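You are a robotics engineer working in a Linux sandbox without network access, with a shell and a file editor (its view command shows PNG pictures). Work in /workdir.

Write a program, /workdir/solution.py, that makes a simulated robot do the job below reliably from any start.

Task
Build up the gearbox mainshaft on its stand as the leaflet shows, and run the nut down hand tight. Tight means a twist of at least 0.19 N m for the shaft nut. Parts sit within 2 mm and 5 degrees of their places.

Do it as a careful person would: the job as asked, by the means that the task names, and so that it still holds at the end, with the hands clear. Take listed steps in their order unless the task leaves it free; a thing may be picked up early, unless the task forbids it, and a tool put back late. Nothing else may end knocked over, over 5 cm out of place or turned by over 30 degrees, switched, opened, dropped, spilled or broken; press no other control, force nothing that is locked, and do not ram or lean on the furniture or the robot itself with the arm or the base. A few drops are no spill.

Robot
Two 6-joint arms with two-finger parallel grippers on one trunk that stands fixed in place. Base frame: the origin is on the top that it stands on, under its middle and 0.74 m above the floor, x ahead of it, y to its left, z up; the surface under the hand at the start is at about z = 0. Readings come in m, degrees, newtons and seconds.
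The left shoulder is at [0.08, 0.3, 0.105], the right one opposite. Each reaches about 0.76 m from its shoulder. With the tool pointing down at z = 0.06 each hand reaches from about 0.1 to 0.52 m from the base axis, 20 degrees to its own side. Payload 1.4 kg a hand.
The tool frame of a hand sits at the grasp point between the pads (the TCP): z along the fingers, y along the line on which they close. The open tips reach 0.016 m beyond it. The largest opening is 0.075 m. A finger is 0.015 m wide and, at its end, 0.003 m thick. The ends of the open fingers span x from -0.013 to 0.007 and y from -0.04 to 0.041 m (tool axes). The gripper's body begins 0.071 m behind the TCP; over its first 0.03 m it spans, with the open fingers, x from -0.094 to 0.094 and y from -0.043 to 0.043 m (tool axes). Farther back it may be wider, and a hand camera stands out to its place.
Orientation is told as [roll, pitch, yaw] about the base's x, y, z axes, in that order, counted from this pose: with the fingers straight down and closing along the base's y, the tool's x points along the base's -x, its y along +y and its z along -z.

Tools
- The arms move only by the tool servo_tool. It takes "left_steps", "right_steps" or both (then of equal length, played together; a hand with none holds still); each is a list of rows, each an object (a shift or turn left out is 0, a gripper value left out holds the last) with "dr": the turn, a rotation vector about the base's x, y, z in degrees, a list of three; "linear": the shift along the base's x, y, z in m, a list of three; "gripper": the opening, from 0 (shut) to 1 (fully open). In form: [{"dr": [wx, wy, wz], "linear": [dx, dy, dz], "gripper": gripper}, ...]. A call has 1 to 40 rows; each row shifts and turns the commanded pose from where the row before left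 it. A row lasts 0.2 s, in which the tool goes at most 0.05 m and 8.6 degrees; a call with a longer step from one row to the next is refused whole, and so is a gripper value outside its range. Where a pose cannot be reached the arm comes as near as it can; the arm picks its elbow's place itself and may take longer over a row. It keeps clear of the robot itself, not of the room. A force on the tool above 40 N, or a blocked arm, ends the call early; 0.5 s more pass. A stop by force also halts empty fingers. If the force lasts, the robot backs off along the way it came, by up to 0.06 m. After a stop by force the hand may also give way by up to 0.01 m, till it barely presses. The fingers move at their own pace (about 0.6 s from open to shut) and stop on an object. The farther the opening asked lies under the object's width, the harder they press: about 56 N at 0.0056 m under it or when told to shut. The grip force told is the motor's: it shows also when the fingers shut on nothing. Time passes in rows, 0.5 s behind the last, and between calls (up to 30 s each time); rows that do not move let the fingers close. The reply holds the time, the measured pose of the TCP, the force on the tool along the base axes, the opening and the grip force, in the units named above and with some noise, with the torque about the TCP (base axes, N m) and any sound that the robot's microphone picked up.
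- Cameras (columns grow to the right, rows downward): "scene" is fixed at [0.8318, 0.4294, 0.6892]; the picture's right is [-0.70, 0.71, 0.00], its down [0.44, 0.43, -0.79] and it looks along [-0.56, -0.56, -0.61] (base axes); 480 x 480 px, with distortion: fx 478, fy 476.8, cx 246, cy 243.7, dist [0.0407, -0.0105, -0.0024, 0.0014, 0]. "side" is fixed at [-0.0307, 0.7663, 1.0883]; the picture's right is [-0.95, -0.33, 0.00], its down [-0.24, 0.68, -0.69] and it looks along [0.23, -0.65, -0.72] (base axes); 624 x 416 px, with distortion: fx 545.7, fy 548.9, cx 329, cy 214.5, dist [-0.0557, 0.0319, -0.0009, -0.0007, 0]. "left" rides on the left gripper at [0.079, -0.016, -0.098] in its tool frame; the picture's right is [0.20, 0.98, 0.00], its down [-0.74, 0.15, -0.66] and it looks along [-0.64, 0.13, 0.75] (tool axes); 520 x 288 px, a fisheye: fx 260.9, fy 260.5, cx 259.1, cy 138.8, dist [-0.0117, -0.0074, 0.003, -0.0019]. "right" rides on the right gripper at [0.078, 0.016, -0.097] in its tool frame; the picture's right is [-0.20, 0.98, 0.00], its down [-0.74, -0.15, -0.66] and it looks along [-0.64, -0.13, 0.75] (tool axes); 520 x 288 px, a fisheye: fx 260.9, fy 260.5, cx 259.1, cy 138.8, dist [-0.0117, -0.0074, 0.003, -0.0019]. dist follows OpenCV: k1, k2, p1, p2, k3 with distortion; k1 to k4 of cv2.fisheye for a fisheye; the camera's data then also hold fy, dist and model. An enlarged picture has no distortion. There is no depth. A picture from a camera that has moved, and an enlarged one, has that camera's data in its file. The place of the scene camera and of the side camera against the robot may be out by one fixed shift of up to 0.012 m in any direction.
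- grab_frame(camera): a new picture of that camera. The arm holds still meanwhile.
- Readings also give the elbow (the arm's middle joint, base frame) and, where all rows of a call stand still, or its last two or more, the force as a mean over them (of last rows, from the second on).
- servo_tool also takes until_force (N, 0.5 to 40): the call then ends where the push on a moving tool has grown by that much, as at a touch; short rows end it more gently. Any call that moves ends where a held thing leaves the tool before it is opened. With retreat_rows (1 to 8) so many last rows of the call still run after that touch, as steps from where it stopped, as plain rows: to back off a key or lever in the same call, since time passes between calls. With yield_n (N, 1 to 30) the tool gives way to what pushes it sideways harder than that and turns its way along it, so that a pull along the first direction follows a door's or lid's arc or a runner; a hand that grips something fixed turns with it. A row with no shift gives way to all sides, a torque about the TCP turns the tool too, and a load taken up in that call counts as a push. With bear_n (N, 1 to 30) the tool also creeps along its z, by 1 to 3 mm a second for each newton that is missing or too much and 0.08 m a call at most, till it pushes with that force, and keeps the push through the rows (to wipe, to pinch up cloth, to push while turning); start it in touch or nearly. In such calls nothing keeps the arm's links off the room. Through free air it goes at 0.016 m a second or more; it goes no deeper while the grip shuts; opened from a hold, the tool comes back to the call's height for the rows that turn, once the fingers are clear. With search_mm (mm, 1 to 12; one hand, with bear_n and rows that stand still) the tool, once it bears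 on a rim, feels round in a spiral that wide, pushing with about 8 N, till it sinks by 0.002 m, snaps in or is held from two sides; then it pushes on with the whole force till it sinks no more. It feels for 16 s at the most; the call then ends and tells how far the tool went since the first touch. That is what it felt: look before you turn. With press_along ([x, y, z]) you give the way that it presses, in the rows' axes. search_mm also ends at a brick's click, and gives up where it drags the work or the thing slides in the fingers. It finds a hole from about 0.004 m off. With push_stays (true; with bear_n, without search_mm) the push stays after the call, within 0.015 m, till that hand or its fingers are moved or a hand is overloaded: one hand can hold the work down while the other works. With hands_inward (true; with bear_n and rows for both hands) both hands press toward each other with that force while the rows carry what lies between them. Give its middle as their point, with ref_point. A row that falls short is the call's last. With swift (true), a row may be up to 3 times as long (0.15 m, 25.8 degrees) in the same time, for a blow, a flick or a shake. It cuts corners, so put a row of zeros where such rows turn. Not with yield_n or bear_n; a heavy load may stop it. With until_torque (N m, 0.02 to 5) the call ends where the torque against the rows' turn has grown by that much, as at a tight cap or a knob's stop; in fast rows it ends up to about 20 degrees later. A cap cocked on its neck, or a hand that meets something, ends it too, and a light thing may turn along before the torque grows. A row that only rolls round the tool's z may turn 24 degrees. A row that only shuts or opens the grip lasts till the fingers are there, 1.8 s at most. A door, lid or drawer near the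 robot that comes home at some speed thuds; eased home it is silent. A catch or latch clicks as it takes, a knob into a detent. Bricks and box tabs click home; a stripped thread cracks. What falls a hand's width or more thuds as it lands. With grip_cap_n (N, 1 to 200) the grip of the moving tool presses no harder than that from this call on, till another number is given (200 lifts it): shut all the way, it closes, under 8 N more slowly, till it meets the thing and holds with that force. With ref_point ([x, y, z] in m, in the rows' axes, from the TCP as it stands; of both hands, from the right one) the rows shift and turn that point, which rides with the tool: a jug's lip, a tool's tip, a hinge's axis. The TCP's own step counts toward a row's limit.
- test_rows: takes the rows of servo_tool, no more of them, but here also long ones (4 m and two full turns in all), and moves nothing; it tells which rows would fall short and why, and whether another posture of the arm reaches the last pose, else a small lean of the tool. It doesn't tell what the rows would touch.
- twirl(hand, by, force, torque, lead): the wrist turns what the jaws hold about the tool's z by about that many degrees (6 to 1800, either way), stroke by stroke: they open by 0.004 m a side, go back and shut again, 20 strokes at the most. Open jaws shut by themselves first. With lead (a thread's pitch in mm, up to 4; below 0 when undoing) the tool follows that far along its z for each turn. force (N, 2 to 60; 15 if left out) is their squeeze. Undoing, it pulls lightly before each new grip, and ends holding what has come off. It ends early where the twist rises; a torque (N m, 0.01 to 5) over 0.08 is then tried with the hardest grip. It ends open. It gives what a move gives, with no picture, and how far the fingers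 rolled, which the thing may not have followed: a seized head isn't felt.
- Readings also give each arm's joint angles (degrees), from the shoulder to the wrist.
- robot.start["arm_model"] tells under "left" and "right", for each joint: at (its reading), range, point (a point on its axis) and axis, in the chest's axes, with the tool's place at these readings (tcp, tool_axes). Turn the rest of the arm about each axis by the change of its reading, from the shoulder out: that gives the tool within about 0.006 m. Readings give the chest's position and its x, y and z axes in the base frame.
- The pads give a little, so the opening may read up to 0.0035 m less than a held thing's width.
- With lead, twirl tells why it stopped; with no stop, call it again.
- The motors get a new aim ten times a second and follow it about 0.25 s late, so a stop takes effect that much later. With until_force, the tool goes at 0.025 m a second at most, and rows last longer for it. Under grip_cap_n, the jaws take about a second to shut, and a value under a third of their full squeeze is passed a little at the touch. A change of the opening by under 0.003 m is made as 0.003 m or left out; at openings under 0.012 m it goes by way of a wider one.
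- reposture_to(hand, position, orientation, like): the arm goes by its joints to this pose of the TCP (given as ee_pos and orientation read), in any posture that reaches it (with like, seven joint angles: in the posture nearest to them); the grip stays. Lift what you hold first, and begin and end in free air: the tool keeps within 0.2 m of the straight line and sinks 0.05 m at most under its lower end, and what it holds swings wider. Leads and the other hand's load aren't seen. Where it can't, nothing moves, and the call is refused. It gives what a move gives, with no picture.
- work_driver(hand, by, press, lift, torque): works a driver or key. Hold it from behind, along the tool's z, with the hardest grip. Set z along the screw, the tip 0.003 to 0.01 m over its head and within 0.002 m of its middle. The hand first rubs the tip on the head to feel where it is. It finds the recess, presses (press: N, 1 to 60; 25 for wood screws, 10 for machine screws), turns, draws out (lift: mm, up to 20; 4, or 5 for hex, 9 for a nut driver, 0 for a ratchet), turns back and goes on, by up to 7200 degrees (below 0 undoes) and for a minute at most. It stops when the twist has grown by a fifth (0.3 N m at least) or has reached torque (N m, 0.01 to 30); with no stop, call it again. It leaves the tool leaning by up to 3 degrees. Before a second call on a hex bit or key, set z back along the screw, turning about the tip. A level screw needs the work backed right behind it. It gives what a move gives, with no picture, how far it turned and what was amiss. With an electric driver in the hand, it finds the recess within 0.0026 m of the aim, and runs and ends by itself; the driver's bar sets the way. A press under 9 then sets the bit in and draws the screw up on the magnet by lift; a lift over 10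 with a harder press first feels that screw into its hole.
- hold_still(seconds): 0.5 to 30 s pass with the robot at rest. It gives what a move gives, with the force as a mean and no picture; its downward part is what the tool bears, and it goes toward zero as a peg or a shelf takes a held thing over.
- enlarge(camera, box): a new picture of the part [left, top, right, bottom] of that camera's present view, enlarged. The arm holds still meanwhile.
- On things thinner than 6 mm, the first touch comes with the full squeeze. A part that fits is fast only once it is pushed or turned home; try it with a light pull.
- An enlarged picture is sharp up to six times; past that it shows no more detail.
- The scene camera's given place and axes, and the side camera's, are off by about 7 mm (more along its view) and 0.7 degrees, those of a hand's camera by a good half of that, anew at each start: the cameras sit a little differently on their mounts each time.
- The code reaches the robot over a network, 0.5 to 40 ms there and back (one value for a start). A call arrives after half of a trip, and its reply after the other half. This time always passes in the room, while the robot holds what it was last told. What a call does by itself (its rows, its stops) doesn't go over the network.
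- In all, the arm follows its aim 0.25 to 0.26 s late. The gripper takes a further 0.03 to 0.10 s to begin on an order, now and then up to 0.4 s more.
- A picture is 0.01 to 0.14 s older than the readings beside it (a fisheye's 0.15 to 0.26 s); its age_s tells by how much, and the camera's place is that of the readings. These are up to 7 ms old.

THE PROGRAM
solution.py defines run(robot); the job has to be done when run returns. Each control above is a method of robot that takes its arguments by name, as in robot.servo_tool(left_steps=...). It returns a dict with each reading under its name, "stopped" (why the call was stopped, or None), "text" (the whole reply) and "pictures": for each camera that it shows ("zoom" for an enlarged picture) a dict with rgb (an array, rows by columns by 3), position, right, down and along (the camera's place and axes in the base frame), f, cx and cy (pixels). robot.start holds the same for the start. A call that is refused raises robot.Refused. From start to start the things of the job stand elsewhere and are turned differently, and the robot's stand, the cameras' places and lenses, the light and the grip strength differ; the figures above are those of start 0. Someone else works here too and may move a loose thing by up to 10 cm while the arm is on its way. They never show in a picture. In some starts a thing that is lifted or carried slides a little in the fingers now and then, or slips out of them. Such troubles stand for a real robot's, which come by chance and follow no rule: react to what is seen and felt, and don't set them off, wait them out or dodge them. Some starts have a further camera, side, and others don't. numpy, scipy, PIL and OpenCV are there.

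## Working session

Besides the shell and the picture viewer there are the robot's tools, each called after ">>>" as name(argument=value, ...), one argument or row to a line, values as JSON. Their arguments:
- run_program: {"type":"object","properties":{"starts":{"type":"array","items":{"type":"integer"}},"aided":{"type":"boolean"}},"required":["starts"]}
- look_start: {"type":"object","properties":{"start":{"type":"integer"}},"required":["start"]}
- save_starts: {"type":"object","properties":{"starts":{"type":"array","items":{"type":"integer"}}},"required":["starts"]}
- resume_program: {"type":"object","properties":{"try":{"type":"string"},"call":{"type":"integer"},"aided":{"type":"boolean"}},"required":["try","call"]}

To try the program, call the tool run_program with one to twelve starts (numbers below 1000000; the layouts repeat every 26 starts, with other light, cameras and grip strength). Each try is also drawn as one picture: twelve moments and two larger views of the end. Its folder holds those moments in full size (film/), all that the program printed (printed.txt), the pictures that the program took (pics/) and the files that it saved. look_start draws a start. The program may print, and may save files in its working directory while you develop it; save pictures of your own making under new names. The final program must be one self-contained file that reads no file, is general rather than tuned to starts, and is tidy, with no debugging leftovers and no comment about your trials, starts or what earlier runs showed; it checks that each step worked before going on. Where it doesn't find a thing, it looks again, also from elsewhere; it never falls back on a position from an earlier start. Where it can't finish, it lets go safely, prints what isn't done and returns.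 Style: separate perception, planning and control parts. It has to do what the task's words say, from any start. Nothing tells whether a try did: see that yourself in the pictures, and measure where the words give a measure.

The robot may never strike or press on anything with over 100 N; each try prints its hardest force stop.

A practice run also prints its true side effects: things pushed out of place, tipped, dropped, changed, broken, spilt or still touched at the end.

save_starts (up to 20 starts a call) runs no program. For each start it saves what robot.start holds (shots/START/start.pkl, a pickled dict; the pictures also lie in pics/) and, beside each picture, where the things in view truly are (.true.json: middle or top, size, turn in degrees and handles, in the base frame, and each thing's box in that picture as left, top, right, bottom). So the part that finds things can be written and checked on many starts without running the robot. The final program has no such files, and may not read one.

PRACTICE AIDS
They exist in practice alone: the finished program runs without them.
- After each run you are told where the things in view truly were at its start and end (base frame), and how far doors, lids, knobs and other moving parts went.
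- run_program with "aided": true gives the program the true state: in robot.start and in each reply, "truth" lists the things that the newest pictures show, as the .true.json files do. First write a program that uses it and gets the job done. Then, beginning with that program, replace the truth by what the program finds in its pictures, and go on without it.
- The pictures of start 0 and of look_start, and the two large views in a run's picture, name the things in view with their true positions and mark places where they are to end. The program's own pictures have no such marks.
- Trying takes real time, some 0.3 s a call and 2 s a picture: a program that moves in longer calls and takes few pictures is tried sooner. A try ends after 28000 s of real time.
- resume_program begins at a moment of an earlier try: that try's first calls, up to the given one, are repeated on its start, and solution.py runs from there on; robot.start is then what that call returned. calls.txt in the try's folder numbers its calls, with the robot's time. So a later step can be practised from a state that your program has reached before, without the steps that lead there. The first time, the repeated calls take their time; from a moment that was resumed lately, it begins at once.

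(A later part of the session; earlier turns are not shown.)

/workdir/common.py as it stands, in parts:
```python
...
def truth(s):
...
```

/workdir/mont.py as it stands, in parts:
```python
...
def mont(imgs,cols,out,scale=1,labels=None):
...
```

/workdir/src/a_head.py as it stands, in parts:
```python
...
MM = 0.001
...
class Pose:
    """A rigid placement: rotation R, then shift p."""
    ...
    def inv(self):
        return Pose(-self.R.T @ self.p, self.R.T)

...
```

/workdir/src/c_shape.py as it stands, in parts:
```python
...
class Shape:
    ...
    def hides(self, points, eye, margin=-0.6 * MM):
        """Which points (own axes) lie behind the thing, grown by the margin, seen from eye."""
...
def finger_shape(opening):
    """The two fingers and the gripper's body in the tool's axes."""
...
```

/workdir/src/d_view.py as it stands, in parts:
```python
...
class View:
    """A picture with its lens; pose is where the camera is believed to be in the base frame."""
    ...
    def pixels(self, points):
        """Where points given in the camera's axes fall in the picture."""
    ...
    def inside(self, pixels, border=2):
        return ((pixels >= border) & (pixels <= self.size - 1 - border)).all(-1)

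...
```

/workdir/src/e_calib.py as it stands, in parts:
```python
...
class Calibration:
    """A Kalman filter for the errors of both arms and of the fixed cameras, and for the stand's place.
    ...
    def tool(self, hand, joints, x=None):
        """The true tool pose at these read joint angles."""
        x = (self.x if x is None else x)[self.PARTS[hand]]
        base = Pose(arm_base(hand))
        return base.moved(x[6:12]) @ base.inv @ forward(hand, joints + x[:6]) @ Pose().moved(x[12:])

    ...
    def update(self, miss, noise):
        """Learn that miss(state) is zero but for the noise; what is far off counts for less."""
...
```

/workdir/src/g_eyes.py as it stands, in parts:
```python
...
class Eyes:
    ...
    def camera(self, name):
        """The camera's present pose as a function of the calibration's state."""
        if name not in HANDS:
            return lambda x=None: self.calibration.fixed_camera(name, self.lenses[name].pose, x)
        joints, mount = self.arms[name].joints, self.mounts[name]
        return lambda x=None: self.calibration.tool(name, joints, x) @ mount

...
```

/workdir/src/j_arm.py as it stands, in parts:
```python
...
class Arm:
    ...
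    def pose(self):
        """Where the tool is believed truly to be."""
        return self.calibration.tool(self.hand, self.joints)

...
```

```bash
cd /workdir && cat x/debug.py x/aided.py x/all.py x/nut.py x/survey.py; cat build.py lib.py fake.py common.py mont.py; head -c 1500 x/table.py
```

```text
import pickle,time
np.set_printoptions(precision=1,suppress=True,linewidth=200)
DBG=dict(n=0,f=None,save=True)
def say(*a):
    r=DBG['f'].rig; print('%5.0fs #%d'%(r.reading['t'],DBG['n']),*a)
_call=Rig.call
def call(self,control,**kw):
    DBG['n']+=1; r=_call(self,control,**kw)
    if control=='servo_tool' and (r['stopped'] or 'out of reach' in r['text']): say('STOP',r['stopped'],r['text'][:300].split('t:')[0])
    if control=='test_rows' and 'fall short' in r['text']: say('SHORT',r['text'][:300])
    return r
Rig.call=call
_locate=locate
def locate(view,shape,prior,cov,blockers=(),spin_known=True):
    f=_locate(view,shape,prior,cov,blockers,spin_known)
    if DBG['save'] and sys._getframe(1).f_code.co_name!='<genexpr>':
        draw(view,shape,f,blockers)
    DBG['fit']=f; return f
def draw(view,shape,f,blockers):
        if not hasattr(view,'dbg'): view.dbg=np.ascontiguousarray((255*(view.rgb[...,::-1]/255.)**.75).astype(np.uint8)); view.k=0; view.n=DBG['n']
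        for u in visible_edges(view,shape,f.pose,blockers)[1]: cv2.circle(view.dbg,tuple(np.round((view.size-1-u if 0 else u)*16).astype(int)),12,[(0,0,255),(0,255,0),(255,0,255)][view.k%3],-1,cv2.LINE_AA,4)
        view.k+=1; view.txt=getattr(view,'txt','%d'%view.n)+' %.2f'%f.score; im=view.dbg[::-1,::-1].copy(); cv2.putText(im,view.txt,(3,30),0,.6,(0,255,255),2)
        cv2.imwrite('o%04d.jpg'%view.n,im,[1,88])
def trace(cls,name,fmt):
    g=getattr(cls,name)
    def w(self,*a,**k):
        n=DBG['n']; r=g(self,*a,**k); t=fmt(self,r,DBG['n']-n,*a,**k)
        if t: say(name,t)
        return r
    setattr(cls,name,w)
def P6(d): return '%s mm %s deg'%(d[:3]/MM,d[3:]/DEG)
NAMES={'thrust washer':WASHER,**{k.name:k for k in KINDS}}
def kind_of(t): return (UPPER_RING if t['tilt']>90 else LOWER_RING) if t['name']=='synchro ring' else NAMES.get(t['name'])
LOG=[]; CPS={}
_servo=Arm.servo
def servo(self,rows,**o):
    r=_servo(self,rows,**o); self._last=len(LOG)
    LOG.append(dict(n=DBG['n'],hand=self.hand,q=inverse(self.hand,self.read_pose),w=np.r_[self.read('contact_force'),self.read('wrist_torque')],width=self.width,rows=len(rows),stop=r,
      part=DBG['f'].part.kind.name if DBG['f'].part else None,sag=self.sag.copy(),play=self.play.copy(),aim=self.aim,by=sys._getframe(2).f_code.co_name))
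    return r
Arm.servo=servo
_run=Arm.run
def run_(self,*a,**k):
    r=_run(self,*a,**k); LOG[-1]['aim']=self.aim; LOG[-1]['by']=sys._getframe(1).f_code.co_name; return r
Arm.run=run_
import sys
def _enc(o):
    if isinstance(o,Pose): return ('Pose',o.p,o.R)
    if isinstance(o,Kind): return ('Kind',KINDS.index(o))
    if isinstance(o,Part): return ('Part',KINDS.index(o.kind))
    if isinstance(o,dict): return {k:_enc(v) for k,v in o.items()}
    return o
def _dec(o,F):
    if isinstance(o,tuple) and len(o) and isinstance(o[0],str): return Pose(*o[1:]) if o[0]=='Pose' else KINDS[o[1]] if o[0]=='Kind' else F.bench.parts[KINDS[o[1]]]
    if isinstance(o,dict): return {k:_dec(v,F) for k,v in o.items()}
    return o
_SKIP=('rig','calibration','arms','eyes','bench','planner','parts','stack','lenses')
def _objs(F): return [F,F.calibration,F.eyes,F.bench,*F.arms.values(),*F.bench.parts.values()]
def checkpoint(tag):
    F=DBG['f']
    CPS[DBG['n']]=pickle.dumps(dict(tag=tag,n=DBG['n'],objs=[_enc({k:v for k,v in vars(o).items() if k not in _SKIP}) for o in _objs(F)],pics=DBG['pics']))
def begin(robot):
    DBG['pics']={k:{**{a:b for a,b in p.items() if a!='rgb'},'shape':p['rgb'].shape} for k,p in robot.start['pictures'].items()}
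    F=DBG['f']=Fitter(robot); return F
def restore(robot):
    import base64,zlib
    st=pickle.loads(zlib.decompress(base64.b64decode(CP)))
    robot.start['pictures']={k:{**p,'rgb':np.zeros(p['shape'],np.uint8)} for k,p in st['pics'].items()}
    F=begin(robot); DBG['n']=st['n']
    for o,d in zip(_objs(F),st['objs']): vars(o).update(_dec(d,F))
    for p in F.bench.parts.values():
        if p.fitted: F.bench.fit(p)
    return F
def mark(*names):
    for name in names:
        def w(self,*a,_g=getattr(Fitter,name),_n=name,**k): checkpoint(_n); return _g(self,*a,**k)
        setattr(Fitter,name,w)
def dump(): pickle.dump(LOG,open('log.pkl','wb')); pickle.dump(CPS,open('cp.pkl','wb'))

_pos=Eyes.part_on_shaft
def pos(self,view,kind,stand,stack):
    r=_pos(self,view,kind,stand,stack); st=view.camera().inv@stand; draw(view,kind.shape,Fit(st@r[0],0,r[1],0),view.blockers+[(stack,st)]); return r
Eyes.part_on_shaft=pos
trace(Arm,'bear',lambda s,r,n,pose,point,force,*a,**k:'%.0fN %s F%s T%s'%(np.linalg.norm(force),P6((s.pose@Pose(point)).minus(pose@Pose(point))),np.array(s.read('contact_force')),np.array(s.read('wrist_torque'))))
trace(Fitter,'press',lambda s,r,n,arm,st,h,l:'to %.1f short %.1f'%(h/MM,r/MM))
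_say=say
QUIET=open('trace.txt','w')
def say(*a):
    r=DBG['f'].rig; t='%5.0fs #%d'%(r.reading['t'],DBG['n']); print(t,*a,file=QUIET,flush=True)
    if a[0] in LOUD or str(a[0])[:3] in ('===','!!!'): print(t,*a)
LOUD={'STOP','SHORT','see_fitted'}
trace(Eyes,'find_mount',lambda s,r,n,h:'%s %.2f'%(h,r))
trace(Eyes,'loose_part',lambda s,r,n,v,k,p,*a:'%s %.2f d=%s tilt %s'%(k.name,r[1],(r[0].p-p.p)/MM,swing(UP,r[0].axis)[:2]/DEG))
trace(Eyes,'stand',lambda s,r,n,*a:'%.2f n=%d local-global top %s tilt %s'%(r[1],DBG['fit'].count,(r[0](UP*.13)-s.calibration.stand()(UP*.13))/MM,swing(UP,r[0].axis)[:2]/DEG))
trace(Eyes,'held_part',lambda s,r,n,v,h,k,hold,*a:'%.2f %s'%(r[1],P6(r[0].minus(hold))))
trace(Arm,'settle',lambda s,r,n,pose,point=(0,0,0),*a,**k:'%s n=%d %s'%(r,n,P6((s.pose@Pose(point)).minus(pose@Pose(point)))))
trace(Arm,'line',lambda s,r,n,pose,*a,**k:'%s F%s'%(P6(s.pose.minus(pose)),np.array(s.read('contact_force'))))
trace(Arm,'grip',lambda s,r,n,o,**k:'%.1f -> %.1f %.0fN'%(o/MM,s.width/MM,s.read('grasp_force')))
trace(Fitter,'lower',lambda s,r,n,arm,st,h:'to %.1f short %.1f'%(h/MM,r/MM))
trace(Fitter,'see_fitted',lambda s,r,n,arm,k:'%s %.2f %s yaw %.1f'%(k.name,r[1],P6(r[0].minus(Pose(UP*k.seat,turn(UP*r[0].yaw)))),r[0].yaw/DEG))
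def setup(robot):
    F=begin(robot); B=F.bench
    for t in robot.start['truth']:
        k=kind_of(t); P=Pose((*t['centre'][:2],0),turn(UP*t['yaw']*DEG))
        if k: B.parts[k].pose=P.shifted(UP*k.rest); B.parts[k].doubt=.005
        elif t['name']=='leaflet': B.leaflet=P
        else: B.board=P
    w=B.parts[WASHER].pose.p
    F.calibration.guess_stand(Pose((*min({(0.244,0.272):(0.30,0.005),(0.143,0.182):(0.297,-0.098),(0.259,0.209):(0.304,-0.086),(0.238,0.092):(.305,-.2)}.items(),key=lambda kv:np.hypot(kv[0][0]-w[0],kv[0][1]-w[1]))[1],0)))
    for h in HANDS: F.eyes.find_mount(h)
    for h in HANDS: F.park(h)
    for h in HANDS: F.study_stand(h); F.park(h)
    say('votes',F.spline_votes,B.stand.p/MM)
    return F
mark('pick','thread_on','seat','let_go')
def run(robot):
    try:
        F=restore(robot) if CP else setup(robot)
        if F.part:
            part=F.part; arm=min(F.arms.values(),key=lambda a:np.linalg.norm(a.pose.p-F.bench.stand.p)); F.let_go(arm); F.see_fitted(arm,part.kind); F.bench.fit(part)
        for kind in KINDS:
            part=F.bench.parts[kind]
            if part.fitted: continue
            g=F.planner.direct(part,part.pose.p)
            say('=====',kind.name,g and (g.hand,round((g.facing-bearing(g.hand,part.pose.p))/DEG),round(g.lean/DEG),round(g.cost,1)))
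            arm=F.arms[g.hand]; F.pick(part,g); F.thread_on(arm)
            if kind is NUT: break
            F.let_go(arm); F.see_fitted(arm,kind); F.bench.fit(part)
        checkpoint('end'); F.sight(arm,SHAFT_TOP)
    finally: dump()
def run(robot):
    try:
        F=restore(robot); arm=F.arms['left']; stand=F.bench.stand; mid=bearing('left',stand.p); lean=25*DEG
        def fac(): y=arm.pose.R[:,1]; return np.arctan2(-y[0],y[1])
        def at(a,z): return grasp_pose(NUT,stand(UP*z),a,lean)
        def look():
            view=F.eyes.close_up('left',outline(F.bench.stand,.03,.12,.18)); stand,_=F.eyes.stand(view,F.bench.stack,[(NUT.shape,F.bench.stand@Pose(UP*.153))])
            p,m=F.eyes.part_on_shaft(view,NUT,stand,F.bench.stack); say('===',round(total/DEG),'nut %.2f'%m,P6(p.minus(Pose(R=turn(UP*p.yaw)))),'yaw %.1f'%(p.yaw/DEG%60))
            return stand,p.p[2]
        total=0; pt=at(0,0).inv(stand.p)
        for k in range(20):
            stand,z=look(); checkpoint('stroke')
            arm.settle(at(mid+60*DEG,z),pt,1.2*MM,angle=DEG); arm.grip(0); a=a0=fac(); tight=False
            step=120*DEG if z>.1522 else 6*DEG
            while a>mid-55*DEG:
                b=a-step
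                arm.glide([at(x,z) for x in np.linspace(a,b,int(step/(5*DEG))+2)],push=(pt,-UP*2))
                lag=wrap(fac()-b)/DEG
                say('turn',round(b/DEG),'lag %.1f'%lag,'F',np.array(arm.read('contact_force')),'T',np.array(arm.read('wrist_torque'))*10,'w %.1f'%(arm.width/MM),F.rig.reading['text'].split('t:')[0][:80])
                a=b
                if lag>7: tight=True; break
            total+=wrap(a0-fac())
            arm.bear(at(fac(),z),pt,np.zeros(3)); arm.grip(.048)
            arm.glide([at(x,z+.001) for x in np.linspace(fac(),mid+60*DEG,22)],free=True)
            if tight: break
        look()
    finally: dump()
def run(robot):
    F=begin(robot); B=F.bench; DBG['save']=False; out=[]
    g=next(TABLE[k] for t in robot.start['truth'] for k in [(t['name'],round(t['centre'][0],3),round(t['centre'][1],3))] if k in TABLE)
    F.calibration.guess_stand(Pose((g[0],g[1],0),turn(UP*g[2]*DEG)))
    def shoot(h,tag):
        pics=[F.rig.call('grab_frame',camera=h)['pictures'][h]]+[F.rig.call('enlarge',camera=h,box=[x,0,x+180,180])['pictures']['zoom'] for x in (0,170,340)]
        pics=[{**p,'rgb':cv2.imencode('.jpg',p['rgb'],[1,95])[1]} for p in pics]
        out.append(dict(tag=tag,hand=h,pics=pics,joints=F.arms[h].joints,width=F.arms[h].width,x=F.calibration.x.copy(),P=F.calibration.P.copy()))
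    for h in HANDS:
        F.eyes.find_mount(h); a=F.arms[h]; a.line(Pose(a.pose.p+(-.12,0,.1),attitude(0,25*DEG)),.015,free=True); F.park(h)
    for h in HANDS:
        B.unseen=SHAFT_TOP; F.go(h,lookout_poses(h,False)[1]); shoot(h,'first'); B.unseen=.045
        F.study_stand(h)
        for near in (False,True):
            for P in lookout_poses(h,near):
                try: F.go(h,P); shoot(h,'near' if near else 'far')
                except Trouble as t: say('!!!',t)
        F.park(h)
    pickle.dump(dict(shots=out,x=F.calibration.x,P=F.calibration.P,mounts={h:(m.p,m.R) for h,m in F.eyes.mounts.items()},truth=robot.start['truth']),open('survey.pkl','wb'))
"""build.py [extra.py ...] [RUN:CALL]: src/*.py (+ experiments, + a checkpoint) -> solution.py"""
import glob,sys,pickle,base64,zlib
files=sorted(glob.glob('/workdir/src/*.py'))+[a for a in sys.argv[1:] if ':' not in a]
text='\n\n\n'.join(open(f).read().strip('\n') for f in files)+'\n'
cp=[a for a in sys.argv[1:] if ':' in a]
if cp:
    run,n=cp[0].split(':'); C=pickle.load(open(f'/workdir/runs/{run}/cp.pkl','rb'))
    if not n or int(n) not in C: print({k:pickle.loads(v)['tag'] for k,v in C.items()}); sys.exit()
    text+='CP=%r\n'%base64.b64encode(zlib.compress(C[int(n)])).decode()
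elif len(sys.argv)>1: text+='CP=None\n'
open('/workdir/solution.py','w').write(text)
compile(text,'solution.py','exec'); print(len(text.splitlines()),'lines')
import glob,pickle,json
for _f in sorted(glob.glob('/workdir/src/*.py')): exec(compile(open(_f).read(),_f,'exec'))
from mont import mont
np.set_printoptions(precision=4,suppress=True,linewidth=200)
def loadpic(f):
    p=json.load(open(f[:-4]+'.json')); p['rgb']=cv2.imread(f)[...,::-1].copy(); return p
def overlay(view,items,scale=2,gamma=0.7,blockers=(),im=None):
    if im is None:
        im=(255*(view.rgb[...,::-1]/255.)**gamma).astype(np.uint8)
        im=cv2.resize(im,None,fx=scale,fy=scale,interpolation=cv2.INTER_CUBIC)
    for k,(shape,pose) in enumerate(items):
        P,px,n=visible_edges(view,shape,pose,blockers)
        for u in px: cv2.circle(im,tuple(np.round(((u+.5)*scale-.5)*16).astype(int)),14,[(0,0,255),(0,255,0),(255,0,255),(255,255,0)][k%4],-1,cv2.LINE_AA,4)
    return im
from lib import *
from common import truth,start
ST=pickle.load(open('stands.pkl','rb')); ST[23]=np.array([.30,-.10,0])
NM={'synchro ring down':LOWER_RING,'synchro ring up':UPPER_RING,**{k.name:k for k in KINDS}}
class FA:
    def __init__(s,hand):
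        s.hand=hand; out=-0.9*MIRROR[hand][1]; s.pose=Pose(arm_base(hand)+heading(out)*.27+UP*.2,attitude(out,25*DEG)); s.width=.075
def world(s):
    C=Calibration(); C.guess_stand(Pose(ST[s%26],turn(UP*(45*DEG if s%26==15 else 0)))); B=Bench(C)
    T={}
    for q in (s%26+26,s%26):
        if q<40: T.update(truth(q))
    for n,t in T.items():
        P=Pose((*t['centre'][:2],0),turn(UP*t['yaw']*DEG))
        if n in NM: B.parts[NM[n]].pose=P.shifted(UP*NM[n].rest)
        elif n=='leaflet': B.leaflet=P
        elif n=='parts board': B.board=P
    return B,Planner(B,{h:FA(h) for h in HANDS})
import json,pickle,numpy as np,cv2,glob
def truth(s):
    d={}
    for c in ['scene','side','left','right']:
        try: t=json.load(open(f'shots/{s}/pics/000_{c}.true.json'))
        except: continue
        for th in t['things']:
            n=th['name']
            if n=='synchro ring': n+=' up' if th['tilt']>90 else ' down'
            d[n]=th
    return d
def start(s): return pickle.load(open(f'shots/{s}/start.pkl','rb'))
def project(p,P):
    P=np.atleast_2d(np.asarray(P,float))
    R=np.array([p['right'],p['down'],p['along']],float)
    X=(P-np.asarray(p['position']))@R.T
    fy=p.get('fy',p['f'])
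    m=p.get('model')
    if m=='fisheye':
        r=np.hypot(X[:,0],X[:,1]); th=np.arctan2(r,X[:,2]); k=p['dist']
        td=th*(1+k[0]*th**2+k[1]*th**4+k[2]*th**6+k[3]*th**8)
        x=X[:,0]/np.maximum(r,1e-12)*td; y=X[:,1]/np.maximum(r,1e-12)*td
    else:
        x=X[:,0]/X[:,2]; y=X[:,1]/X[:,2]
        if m=='radial':
            k=p['dist']; r2=x*x+y*y; g=1+k[0]*r2+k[1]*r2**2+k[4]*r2**3
            x,y=x*g+2*k[2]*x*y+k[3]*(r2+2*x*x), y*g+k[2]*(r2+2*y*y)+2*k[3]*x*y
    return np.c_[p['f']*x+p['cx'],fy*y+p['cy']]
def ortho(p,z=0,x0=-0.05,x1=0.65,y0=-0.7,y1=0.7,res=0.002):
    xs=np.arange(x1,x0,-res); ys=np.arange(y1,y0,-res)
    X,Y=np.meshgrid(xs,ys,indexing='ij')
    uv=project(p,np.c_[X.ravel(),Y.ravel(),np.full(X.size,z)]).astype(np.float32).reshape(*X.shape,2)
    return cv2.remap(p['rgb'],uv[...,0],uv[...,1],cv2.INTER_LINEAR),X,Y
def loadpic(f):
    p=json.load(open(f[:-4]+'.json')); p['rgb']=cv2.imread(f)[...,::-1].copy(); return p
import sys,cv2,numpy as np
def mont(imgs,cols,out,scale=1,labels=None):
    ims=[cv2.imread(i) if isinstance(i,str) else i for i in imgs]
    ims=[cv2.resize(i,None,fx=scale,fy=scale,interpolation=cv2.INTER_CUBIC if scale>1 else cv2.INTER_AREA) if scale!=1 else i.copy() for i in ims]
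    h=max(i.shape[0] for i in ims);w=max(i.shape[1] for i in ims)
    rows=(len(ims)+cols-1)//cols
    M=np.zeros((rows*h,cols*w,3),np.uint8)
    for k,i in enumerate(ims):
        if i.ndim==2: i=cv2.cvtColor(i,cv2.COLOR_GRAY2BGR)
        if labels: cv2.putText(i,str(labels[k]),(3,14),0,0.45,(0,255,255),1)
        M[k//cols*h:k//cols*h+i.shape[0],k%cols*w:k%cols*w+i.shape[1]]=i
    cv2.imwrite(out,M)
if __name__=='__main__':
    mont(sys.argv[4:],int(sys.argv[2]),sys.argv[1],float(sys.argv[3]),labels=[a.split('/')[-1][:-4] for a in sys.argv[4:]])
TABLE={('parts board', 0.24, 0.007): (0.296, -0.192, 0.0), ('thrust washer', 0.238, 0.092): (0.296, -0.192, 0.0), ('shaft nut', 0.121, 0.077): (0.296, -0.192, 0.0), ('spacer', 0.258, -0.319): (0.296, -0.192, 0.0), ('parts board', 0.209, 0.195): (0.308, 0.007, 0.0), ('thrust washer', 0.244, 0.272): (0.308, 0.007, 0.0), ('shaft nut', 0.34, 0.256): (0.308, 0.007, 0.0), ('spacer', 0.466, -0.265): (0.308, 0.007, 0.0), ('parts board', 0.112, -0.016): (0.29, -0.187, 0.0), ('thrust washer', 0.122, 0.068): (0.29, -0.187, 0.0), ('shaft nut', 0.221, 0.158): (0.29, -0.187, 0.0), ('spacer', 0.129, -0.231): (0.29, -0.187, 0.0), ('parts board', 0.188, 0.11): (0.301, -0.095, 0.0), ('thrust washer', 0.143, 0.182): (0.301, -0.095, 0.0), ('shaft nut', 0.364, 0.216): (0.301, -0.095, 0.0), ('spacer', 0.324, -0.287): (0.301, -0.095, 0.0), ('parts board', 0.228, 0.126): (0.309, -0.107, 0.0), ('thrust washer', 0.247, 0.209): (0.309, -0.107, 0.0), ('shaft nut', 0.437, -0.065): (0.309, -0.107, 0.0), ('spacer', 0.199, -0.099): (0.309, -0.107, 0.0), ('parts board', 0.115, -0.005): (0.312, -0.204, 0.0), ('thrust washer', 0.119, 0.08): (0.312, -0.204, 0.0), ('shaft nut', 0.426, 0.082): (0.312, -0.204, 0.0), ('spacer', 0.409, -0.292): (0.312, -0.204, 0.0), ('parts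 board', 0.226, 0.166): (0.296, -0.087, 0.0), ('thrust washer', 0.261, 0.243): (0.296, -0.087, 0.0), ('shaft nut', 0.534, 0.283): (0.296, -0.087, 0.0), ('spacer', 0.294, -0.209): (0.296, -0.087, 0.0), ('parts board', 0.192, 0.053): (0.308, -0.087,
```

```bash
cd /workdir && ls runs/021_start0 runs/021_start23 | head -30; cat t24.py; python3 - <<'E'
from common import *
import pickle
ST=pickle.load(open('stands.pkl','rb'))
for s in range(26):
    T={}
    for q in (s+26,s):
        if q<40: T.update(truth(q))
    L=T.get('leaflet'); B=T.get('parts board')
    print(s,np.round(ST.get(s,[0,0,0])[:2],3),'leaf',L and (np.round(L['centre'][:2],3),L['yaw']),'board',B and (np.round(B['centre'][:2],3),B['yaw']), len(T))
E
```

```text
runs/021_start0:
calls.txt
film
film.png
pics
printed.txt
solution.py
survey.pkl
trace.txt

runs/021_start23:
calls.txt
film
film.png
pics
printed.txt
solution.py
survey.pkl
trace.txt
from bundle import *
from common import truth,start
def bench_picture(view,z,res,x=(0.0,0.72),y=(-0.68,0.68)):
    X,Y=np.meshgrid(np.arange(*x,res),np.arange(*y,res),indexing='ij'); P=np.stack([X,Y,z+0*X],-1)
    return cv2.remap(view.rgb,view.project(P).astype(np.float32),None,cv2.INTER_LINEAR),P
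S={}; ims=[]
for s in range(26):
    st=start(s); res=[]
    for c in('scene','side'):
        if c not in st['pictures']: continue
        v=View(st['pictures'][c]); im,P=bench_picture(v,.01,.004,(.1,.55),(-.45,.45)); im=im.astype(np.float32)
        blue=(im[...,2]>1.3*im[...,0]+4).astype(np.float32); k=np.hypot(*np.mgrid[-26:27,-26:27])*4
        ker=((k<60)&(k>25))/((k<60)&(k>25)).sum()-((k>88)&(k<104))/((k>88)&(k<104)).sum()
        sc=cv2.filter2D(blue,-1,ker.astype(np.float32),borderType=cv2.BORDER_CONSTANT); i=np.unravel_index(sc.argmax(),sc.shape)
        f=locate(v,STAND,v.pose.inv@Pose(P[i]*(1,1,0)),turned_spread(spread([15,15,10],.8),v.pose.R.T),(),False); W=v.pose@f.pose
        res.append((round(float(sc.max()),2),round(f.score,2),W.p.round(3),round(wrap(W.yaw,np.pi/2)/DEG)))
    b=max(res,key=lambda r:r[1]); S[s]=b[2]*(1,1,0); print(s,*res)
pickle.dump(S,open('stands.pkl','wb'))
0 [ 0.296 -0.192] leaf (array([ 0.61 , -0.203]), -100.0) board (array([0.24 , 0.007]), -89.0) 14
1 [0.308 0.007] leaf (array([0.552, 0.095]), -88.0) board (array([0.209, 0.195]), -114.0) 14
2 [ 0.29  -0.187] leaf (array([ 0.608, -0.147]), -81.0) board (array([ 0.112, -0.016]), -97.0) 14
3 [ 0.301 -0.095] leaf (array([ 0.594, -0.071]), -93.0) board (array([0.188, 0.11 ]), -58.0) 14
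4 [ 0.309 -0.107] leaf (array([ 0.586, -0.021]), -90.0) board (array([0.228, 0.126]), -103.0) 14
5 [ 0.312 -0.204] leaf (array([ 0.607, -0.19 ]), -93.0) board (array([ 0.115, -0.005]), -93.0) 14
6 [ 0.296 -0.087] leaf (array([ 0.6  , -0.027]), -94.0) board (array([0.226, 0.166]), -114.0) 14
7 [ 0.308 -0.087] leaf (array([ 0.575, -0.059]), -91.0) board (array([0.192, 0.053]), -119.0) 14
8 [ 0.299 -0.105] leaf (array([ 0.618, -0.104]), -100.0) board (array([0.289, 0.13 ]), -69.0) 14
9 [ 0.31  -0.094] leaf (array([ 0.592, -0.199]), -104.0) board (array([0.165, 0.114]), -117.0) 14
10 [ 0.307 -0.062] leaf (array([ 0.572, -0.069]), -86.0) board (array([0.171, 0.119]), -85.0) 14
11 [ 0.295 -0.097] leaf (array([ 0.622, -0.034]), -76.0) board (array([0.23 , 0.174]), -86.0) 14
12 [ 0.303 -0.197] leaf (array([ 0.617, -0.184]), -99.0) board (array([0.149, 0.003]), -104.0) 14
13 [ 0.298 -0.212] leaf (array([ 0.618, -0.188]), -79.0) board (array([0.158, 0.002]), -86.0) 14
14 [ 0.294 -0.094] leaf (array([ 0.606, -0.049]), -86.0) board (array([0.288, 0.148]), -65.0) 14
15 [0.35  0.131] leaf (array([ 0.562, -0.085]), -129.0) board (array([0.437, 0.387]), -166.0) 14
16 [ 0.315 -0.095] leaf (array([ 0.604, -0.141]), -84.0) board (array([0.158, 0.124]), -89.0) 14
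17 [ 0.295 -0.208] leaf None board (array([0.239, 0.078]), -93.0) 13
18 [ 0.312 -0.147] leaf (array([ 0.613, -0.068]), -80.0) board (array([0.142, 0.009]), -79.0) 14
19 [0.302 0.096] leaf (array([0.524, 0.136]), -90.0) board (array([0.237, 0.341]), -87.0) 14
20 [ 0.304 -0.101] leaf (array([ 0.627, -0.07 ]), -99.0) board (array([0.254, 0.12 ]), -59.0) 14
21 [ 0.299 -0.095] leaf (array([ 0.605, -0.056]), -92.0) board (array([0.235, 0.135]), -90.0) 14
22 [ 0.25 -0.1 ] leaf (array([ 0.542, -0.007]), -87.0) board (array([0.214, 0.102]), -88.0) 14
23 [ 0.073 -0.4  ] leaf (array([0.592, 0.105]), -78.0) board (array([0.236, 0.251]), -91.0) 14
24 [ 0.295 -0.136] leaf (array([ 0.615, -0.209]), -87.0) board (array([0.232, 0.072]), -94.0) 14
25 [ 0.301 -0.19 ] leaf (array([ 0.612, -0.216]), -81.0) board (array([0.238, 0.052]), -97.0) 14
```

View /workdir/start0/pics/000_side.png

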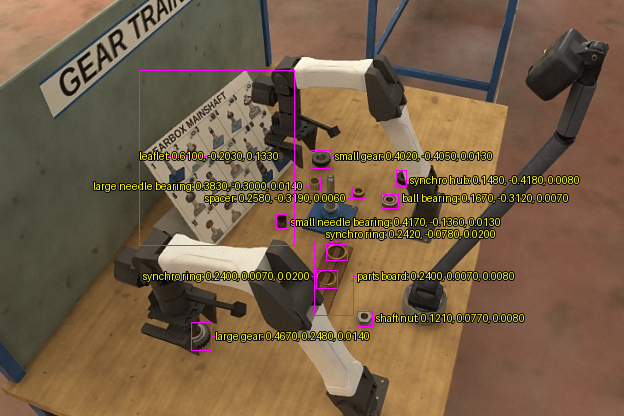

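```bash
cd /workdir && ls shots/15/pics shots/19/pics shots/23/pics; python3 mont.py v/a.png 3 1 shots/15/pics/000_scene.png shots/15/pics/000_right.png shots/15/pics/000_left.png shots/19/pics/000_scene.png shots/23/pics/000_scene.png shots/22/pics/000_scene.png; cat shots/15/pics/000_scene.json; cat runs/021_start15/printed.txt | tail -20
```

```text
shots/15/pics:
000_left.json
000_left.png
000_left.true.json
000_right.json
000_right.png
000_right.true.json
000_scene.json
000_scene.png
000_scene.true.json
000_side.json
000_side.png
000_side.true.json

shots/19/pics:
000_left.json
000_left.png
000_left.true.json
000_right.json
000_right.png
000_right.true.json
000_scene.json
000_scene.png
000_scene.true.json
000_side.json
000_side.png
000_side.true.json

shots/23/pics:
000_left.json
000_left.png
000_left.true.json
000_right.json
000_right.png
000_right.true.json
000_scene.json
000_scene.png
000_scene.true.json
000_side.json
000_side.png
000_side.true.json
{"position": [-0.2828, -0.2854, 0.7553], "right": [0.6212, -0.7837, 0.0], "down": [-0.521, -0.413, -0.747], "along": [0.5854, 0.4641, -0.6648], "f": 517.0, "cx": 246.0, "cy": 243.7, "fy": 515.8, "dist": [0.0407, -0.0105, -0.0024, 0.0014, 0], "model": "radial", "age_s": 0.114}   13s #10 STOP stopped in row 16 (right hand): the arm was blocked; the commanded pose is now the measured one 
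Traceback (most recent call last):
  File "solution.py", line 1647, in run
    F.eyes.find_mount(h); a=F.arms[h]; a.line(Pose(a.pose.p+(-.12,0,.1),attitude(0,25*DEG)),.015,free=True); F.park(h)
                                                                                                             ~~~~~~^^^
  File "solution.py", line 1389, in park
    self.go(hand, parking_pose(hand))
    ~~~~~~~^^^^^^^^^^^^^^^^^^^^^^^^^^
  File "solution.py", line 1385, in go
    self.arms[hand].travel(self.planner.way(hand, pose, load, self.part), pace)
    ~~~~~~~~~~~~~~~~~~~~~~^^^^^^^^^^^^^^^^^^^^^^^^^^^^^^^^^^^^^^^^^^^^^^^^^^^^^
  File "solution.py", line 1292, in travel
    raise Trouble(f"the {self.hand} arm was stopped on its way ({stop})")
<run_path>.Trouble: the right arm was stopped on its way (stopped in row 16 (right hand): the arm was blocked; the commanded pose is now the measured one)
```

View /workdir/v/a.png

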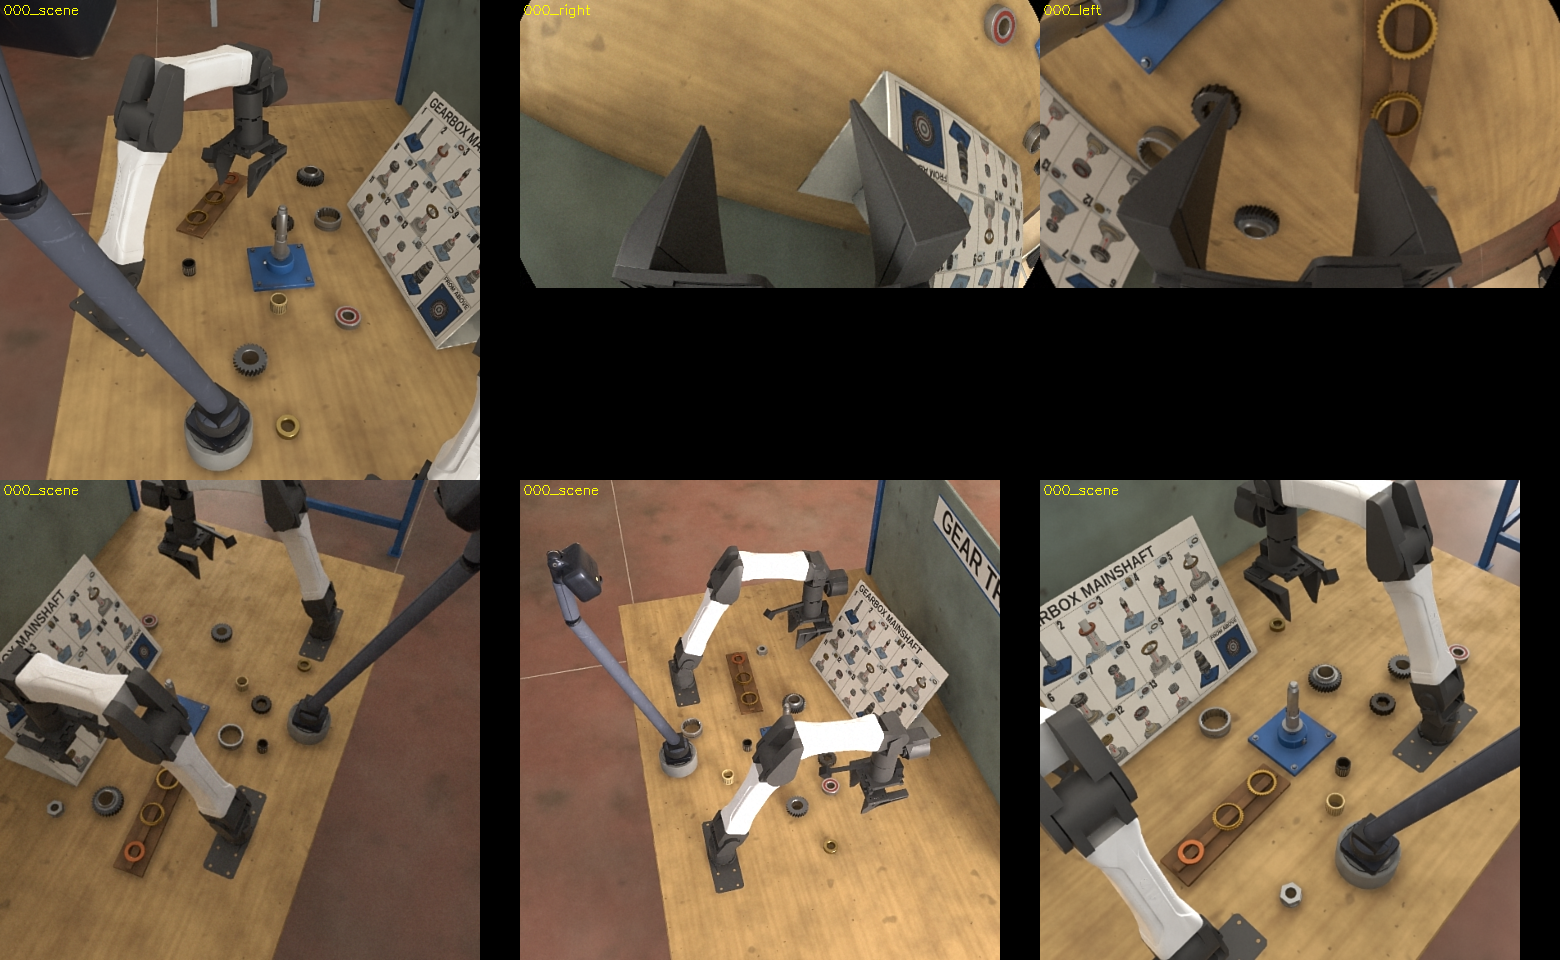

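```bash
cd /workdir && cat > sv.py <<'E'
from lib import *
def load_survey(run):
    D=pickle.load(open(f'/workdir/runs/{run}/survey.pkl','rb')); C=Calibration(); C.x,C.P=D['x'],D['P']
    M={h:Pose(*m) for h,m in D['mounts'].items()}; shots=[]
    for s in D['shots']:
        vs=[]
        for p in s['pics']:
            v=View({**p,'rgb':cv2.imdecode(p['rgb'],1)}); h=s['hand']
            v.camera=(lambda h,q:lambda x=None:C.tool(h,q,x)@M[h])(h,s['joints']); v.given=v.pose; v.pose=v.camera()
            v.blockers=[(finger_shape(s['width']),M[h].inv)]; v.hand=h; v.tag=s['tag']; v.x=s['x']; vs.append(v)
        shots.append(vs)
    return C,M,shots,D
E
cat > t32.py <<'E'
from sv import *
import sys
for run in ('021_start0','021_start23'):
    C,M,shots,D=load_survey(run)
    xs=np.arange(.75,-.12,-.001); ys=np.arange(.75,-.75,-.001); X,Y=np.meshgrid(xs,ys,indexing='ij'); P=np.stack([X,Y,0*X+.008],-1)
    best=np.full(X.shape,1e9); im=np.zeros(X.shape+(3,),np.uint8)
    for vs in shots:
        for v in vs[1:]:
            L=v.pose.inv(P); px=v.pixels(L); ok=v.inside(px)&(L[...,2]>0)
            idx=np.flatnonzero(ok); sh,pl=v.blockers[0]
            hid=sh.hides(pl.inv(L.reshape(-1,3)[idx]),pl.inv.p,2*MM); ok.ravel()[idx[hid]]=False
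            d=np.linalg.norm(L,axis=-1); cost=np.where(ok,d*d/v.pose.p[2],1e9)
            o=cv2.remap(v.rgb,px.astype(np.float32),None,cv2.INTER_LINEAR); m=cost<best; im[m]=o[m]; best[m]=cost[m]
    im=np.ascontiguousarray(im[...,::-1]); cv2.imwrite(f'v/o_{run}.png',im)
    if run=='021_start0': mont([vs[0].rgb[::-1,::-1,::-1].copy() for vs in shots],4,'v/a.png',.8,[vs[0].hand+vs[0].tag for vs in shots])
    print(shots[0][1].focal,shots[0][1].centre,shots[0][1].model,shots[0][2].focal,shots[0][2].centre,shots[0][1].given.R.T@shots[0][0].given.R)
E
python3 t32.py
```

```text
[216.3 216.3] [463.8 463.8] None [644.6 644.6] [257. 407.] [[ 1.     -0.0005 -0.0007]
 [ 0.0005  1.     -0.0006]
 [ 0.0007  0.0006  1.    ]]
[216.3 216.3] [463.8 463.8] None [644.6 644.6] [257. 407.] [[ 1.     -0.0002 -0.0004]
 [ 0.0002  1.     -0.0002]
 [ 0.0004  0.0002  1.    ]]
```

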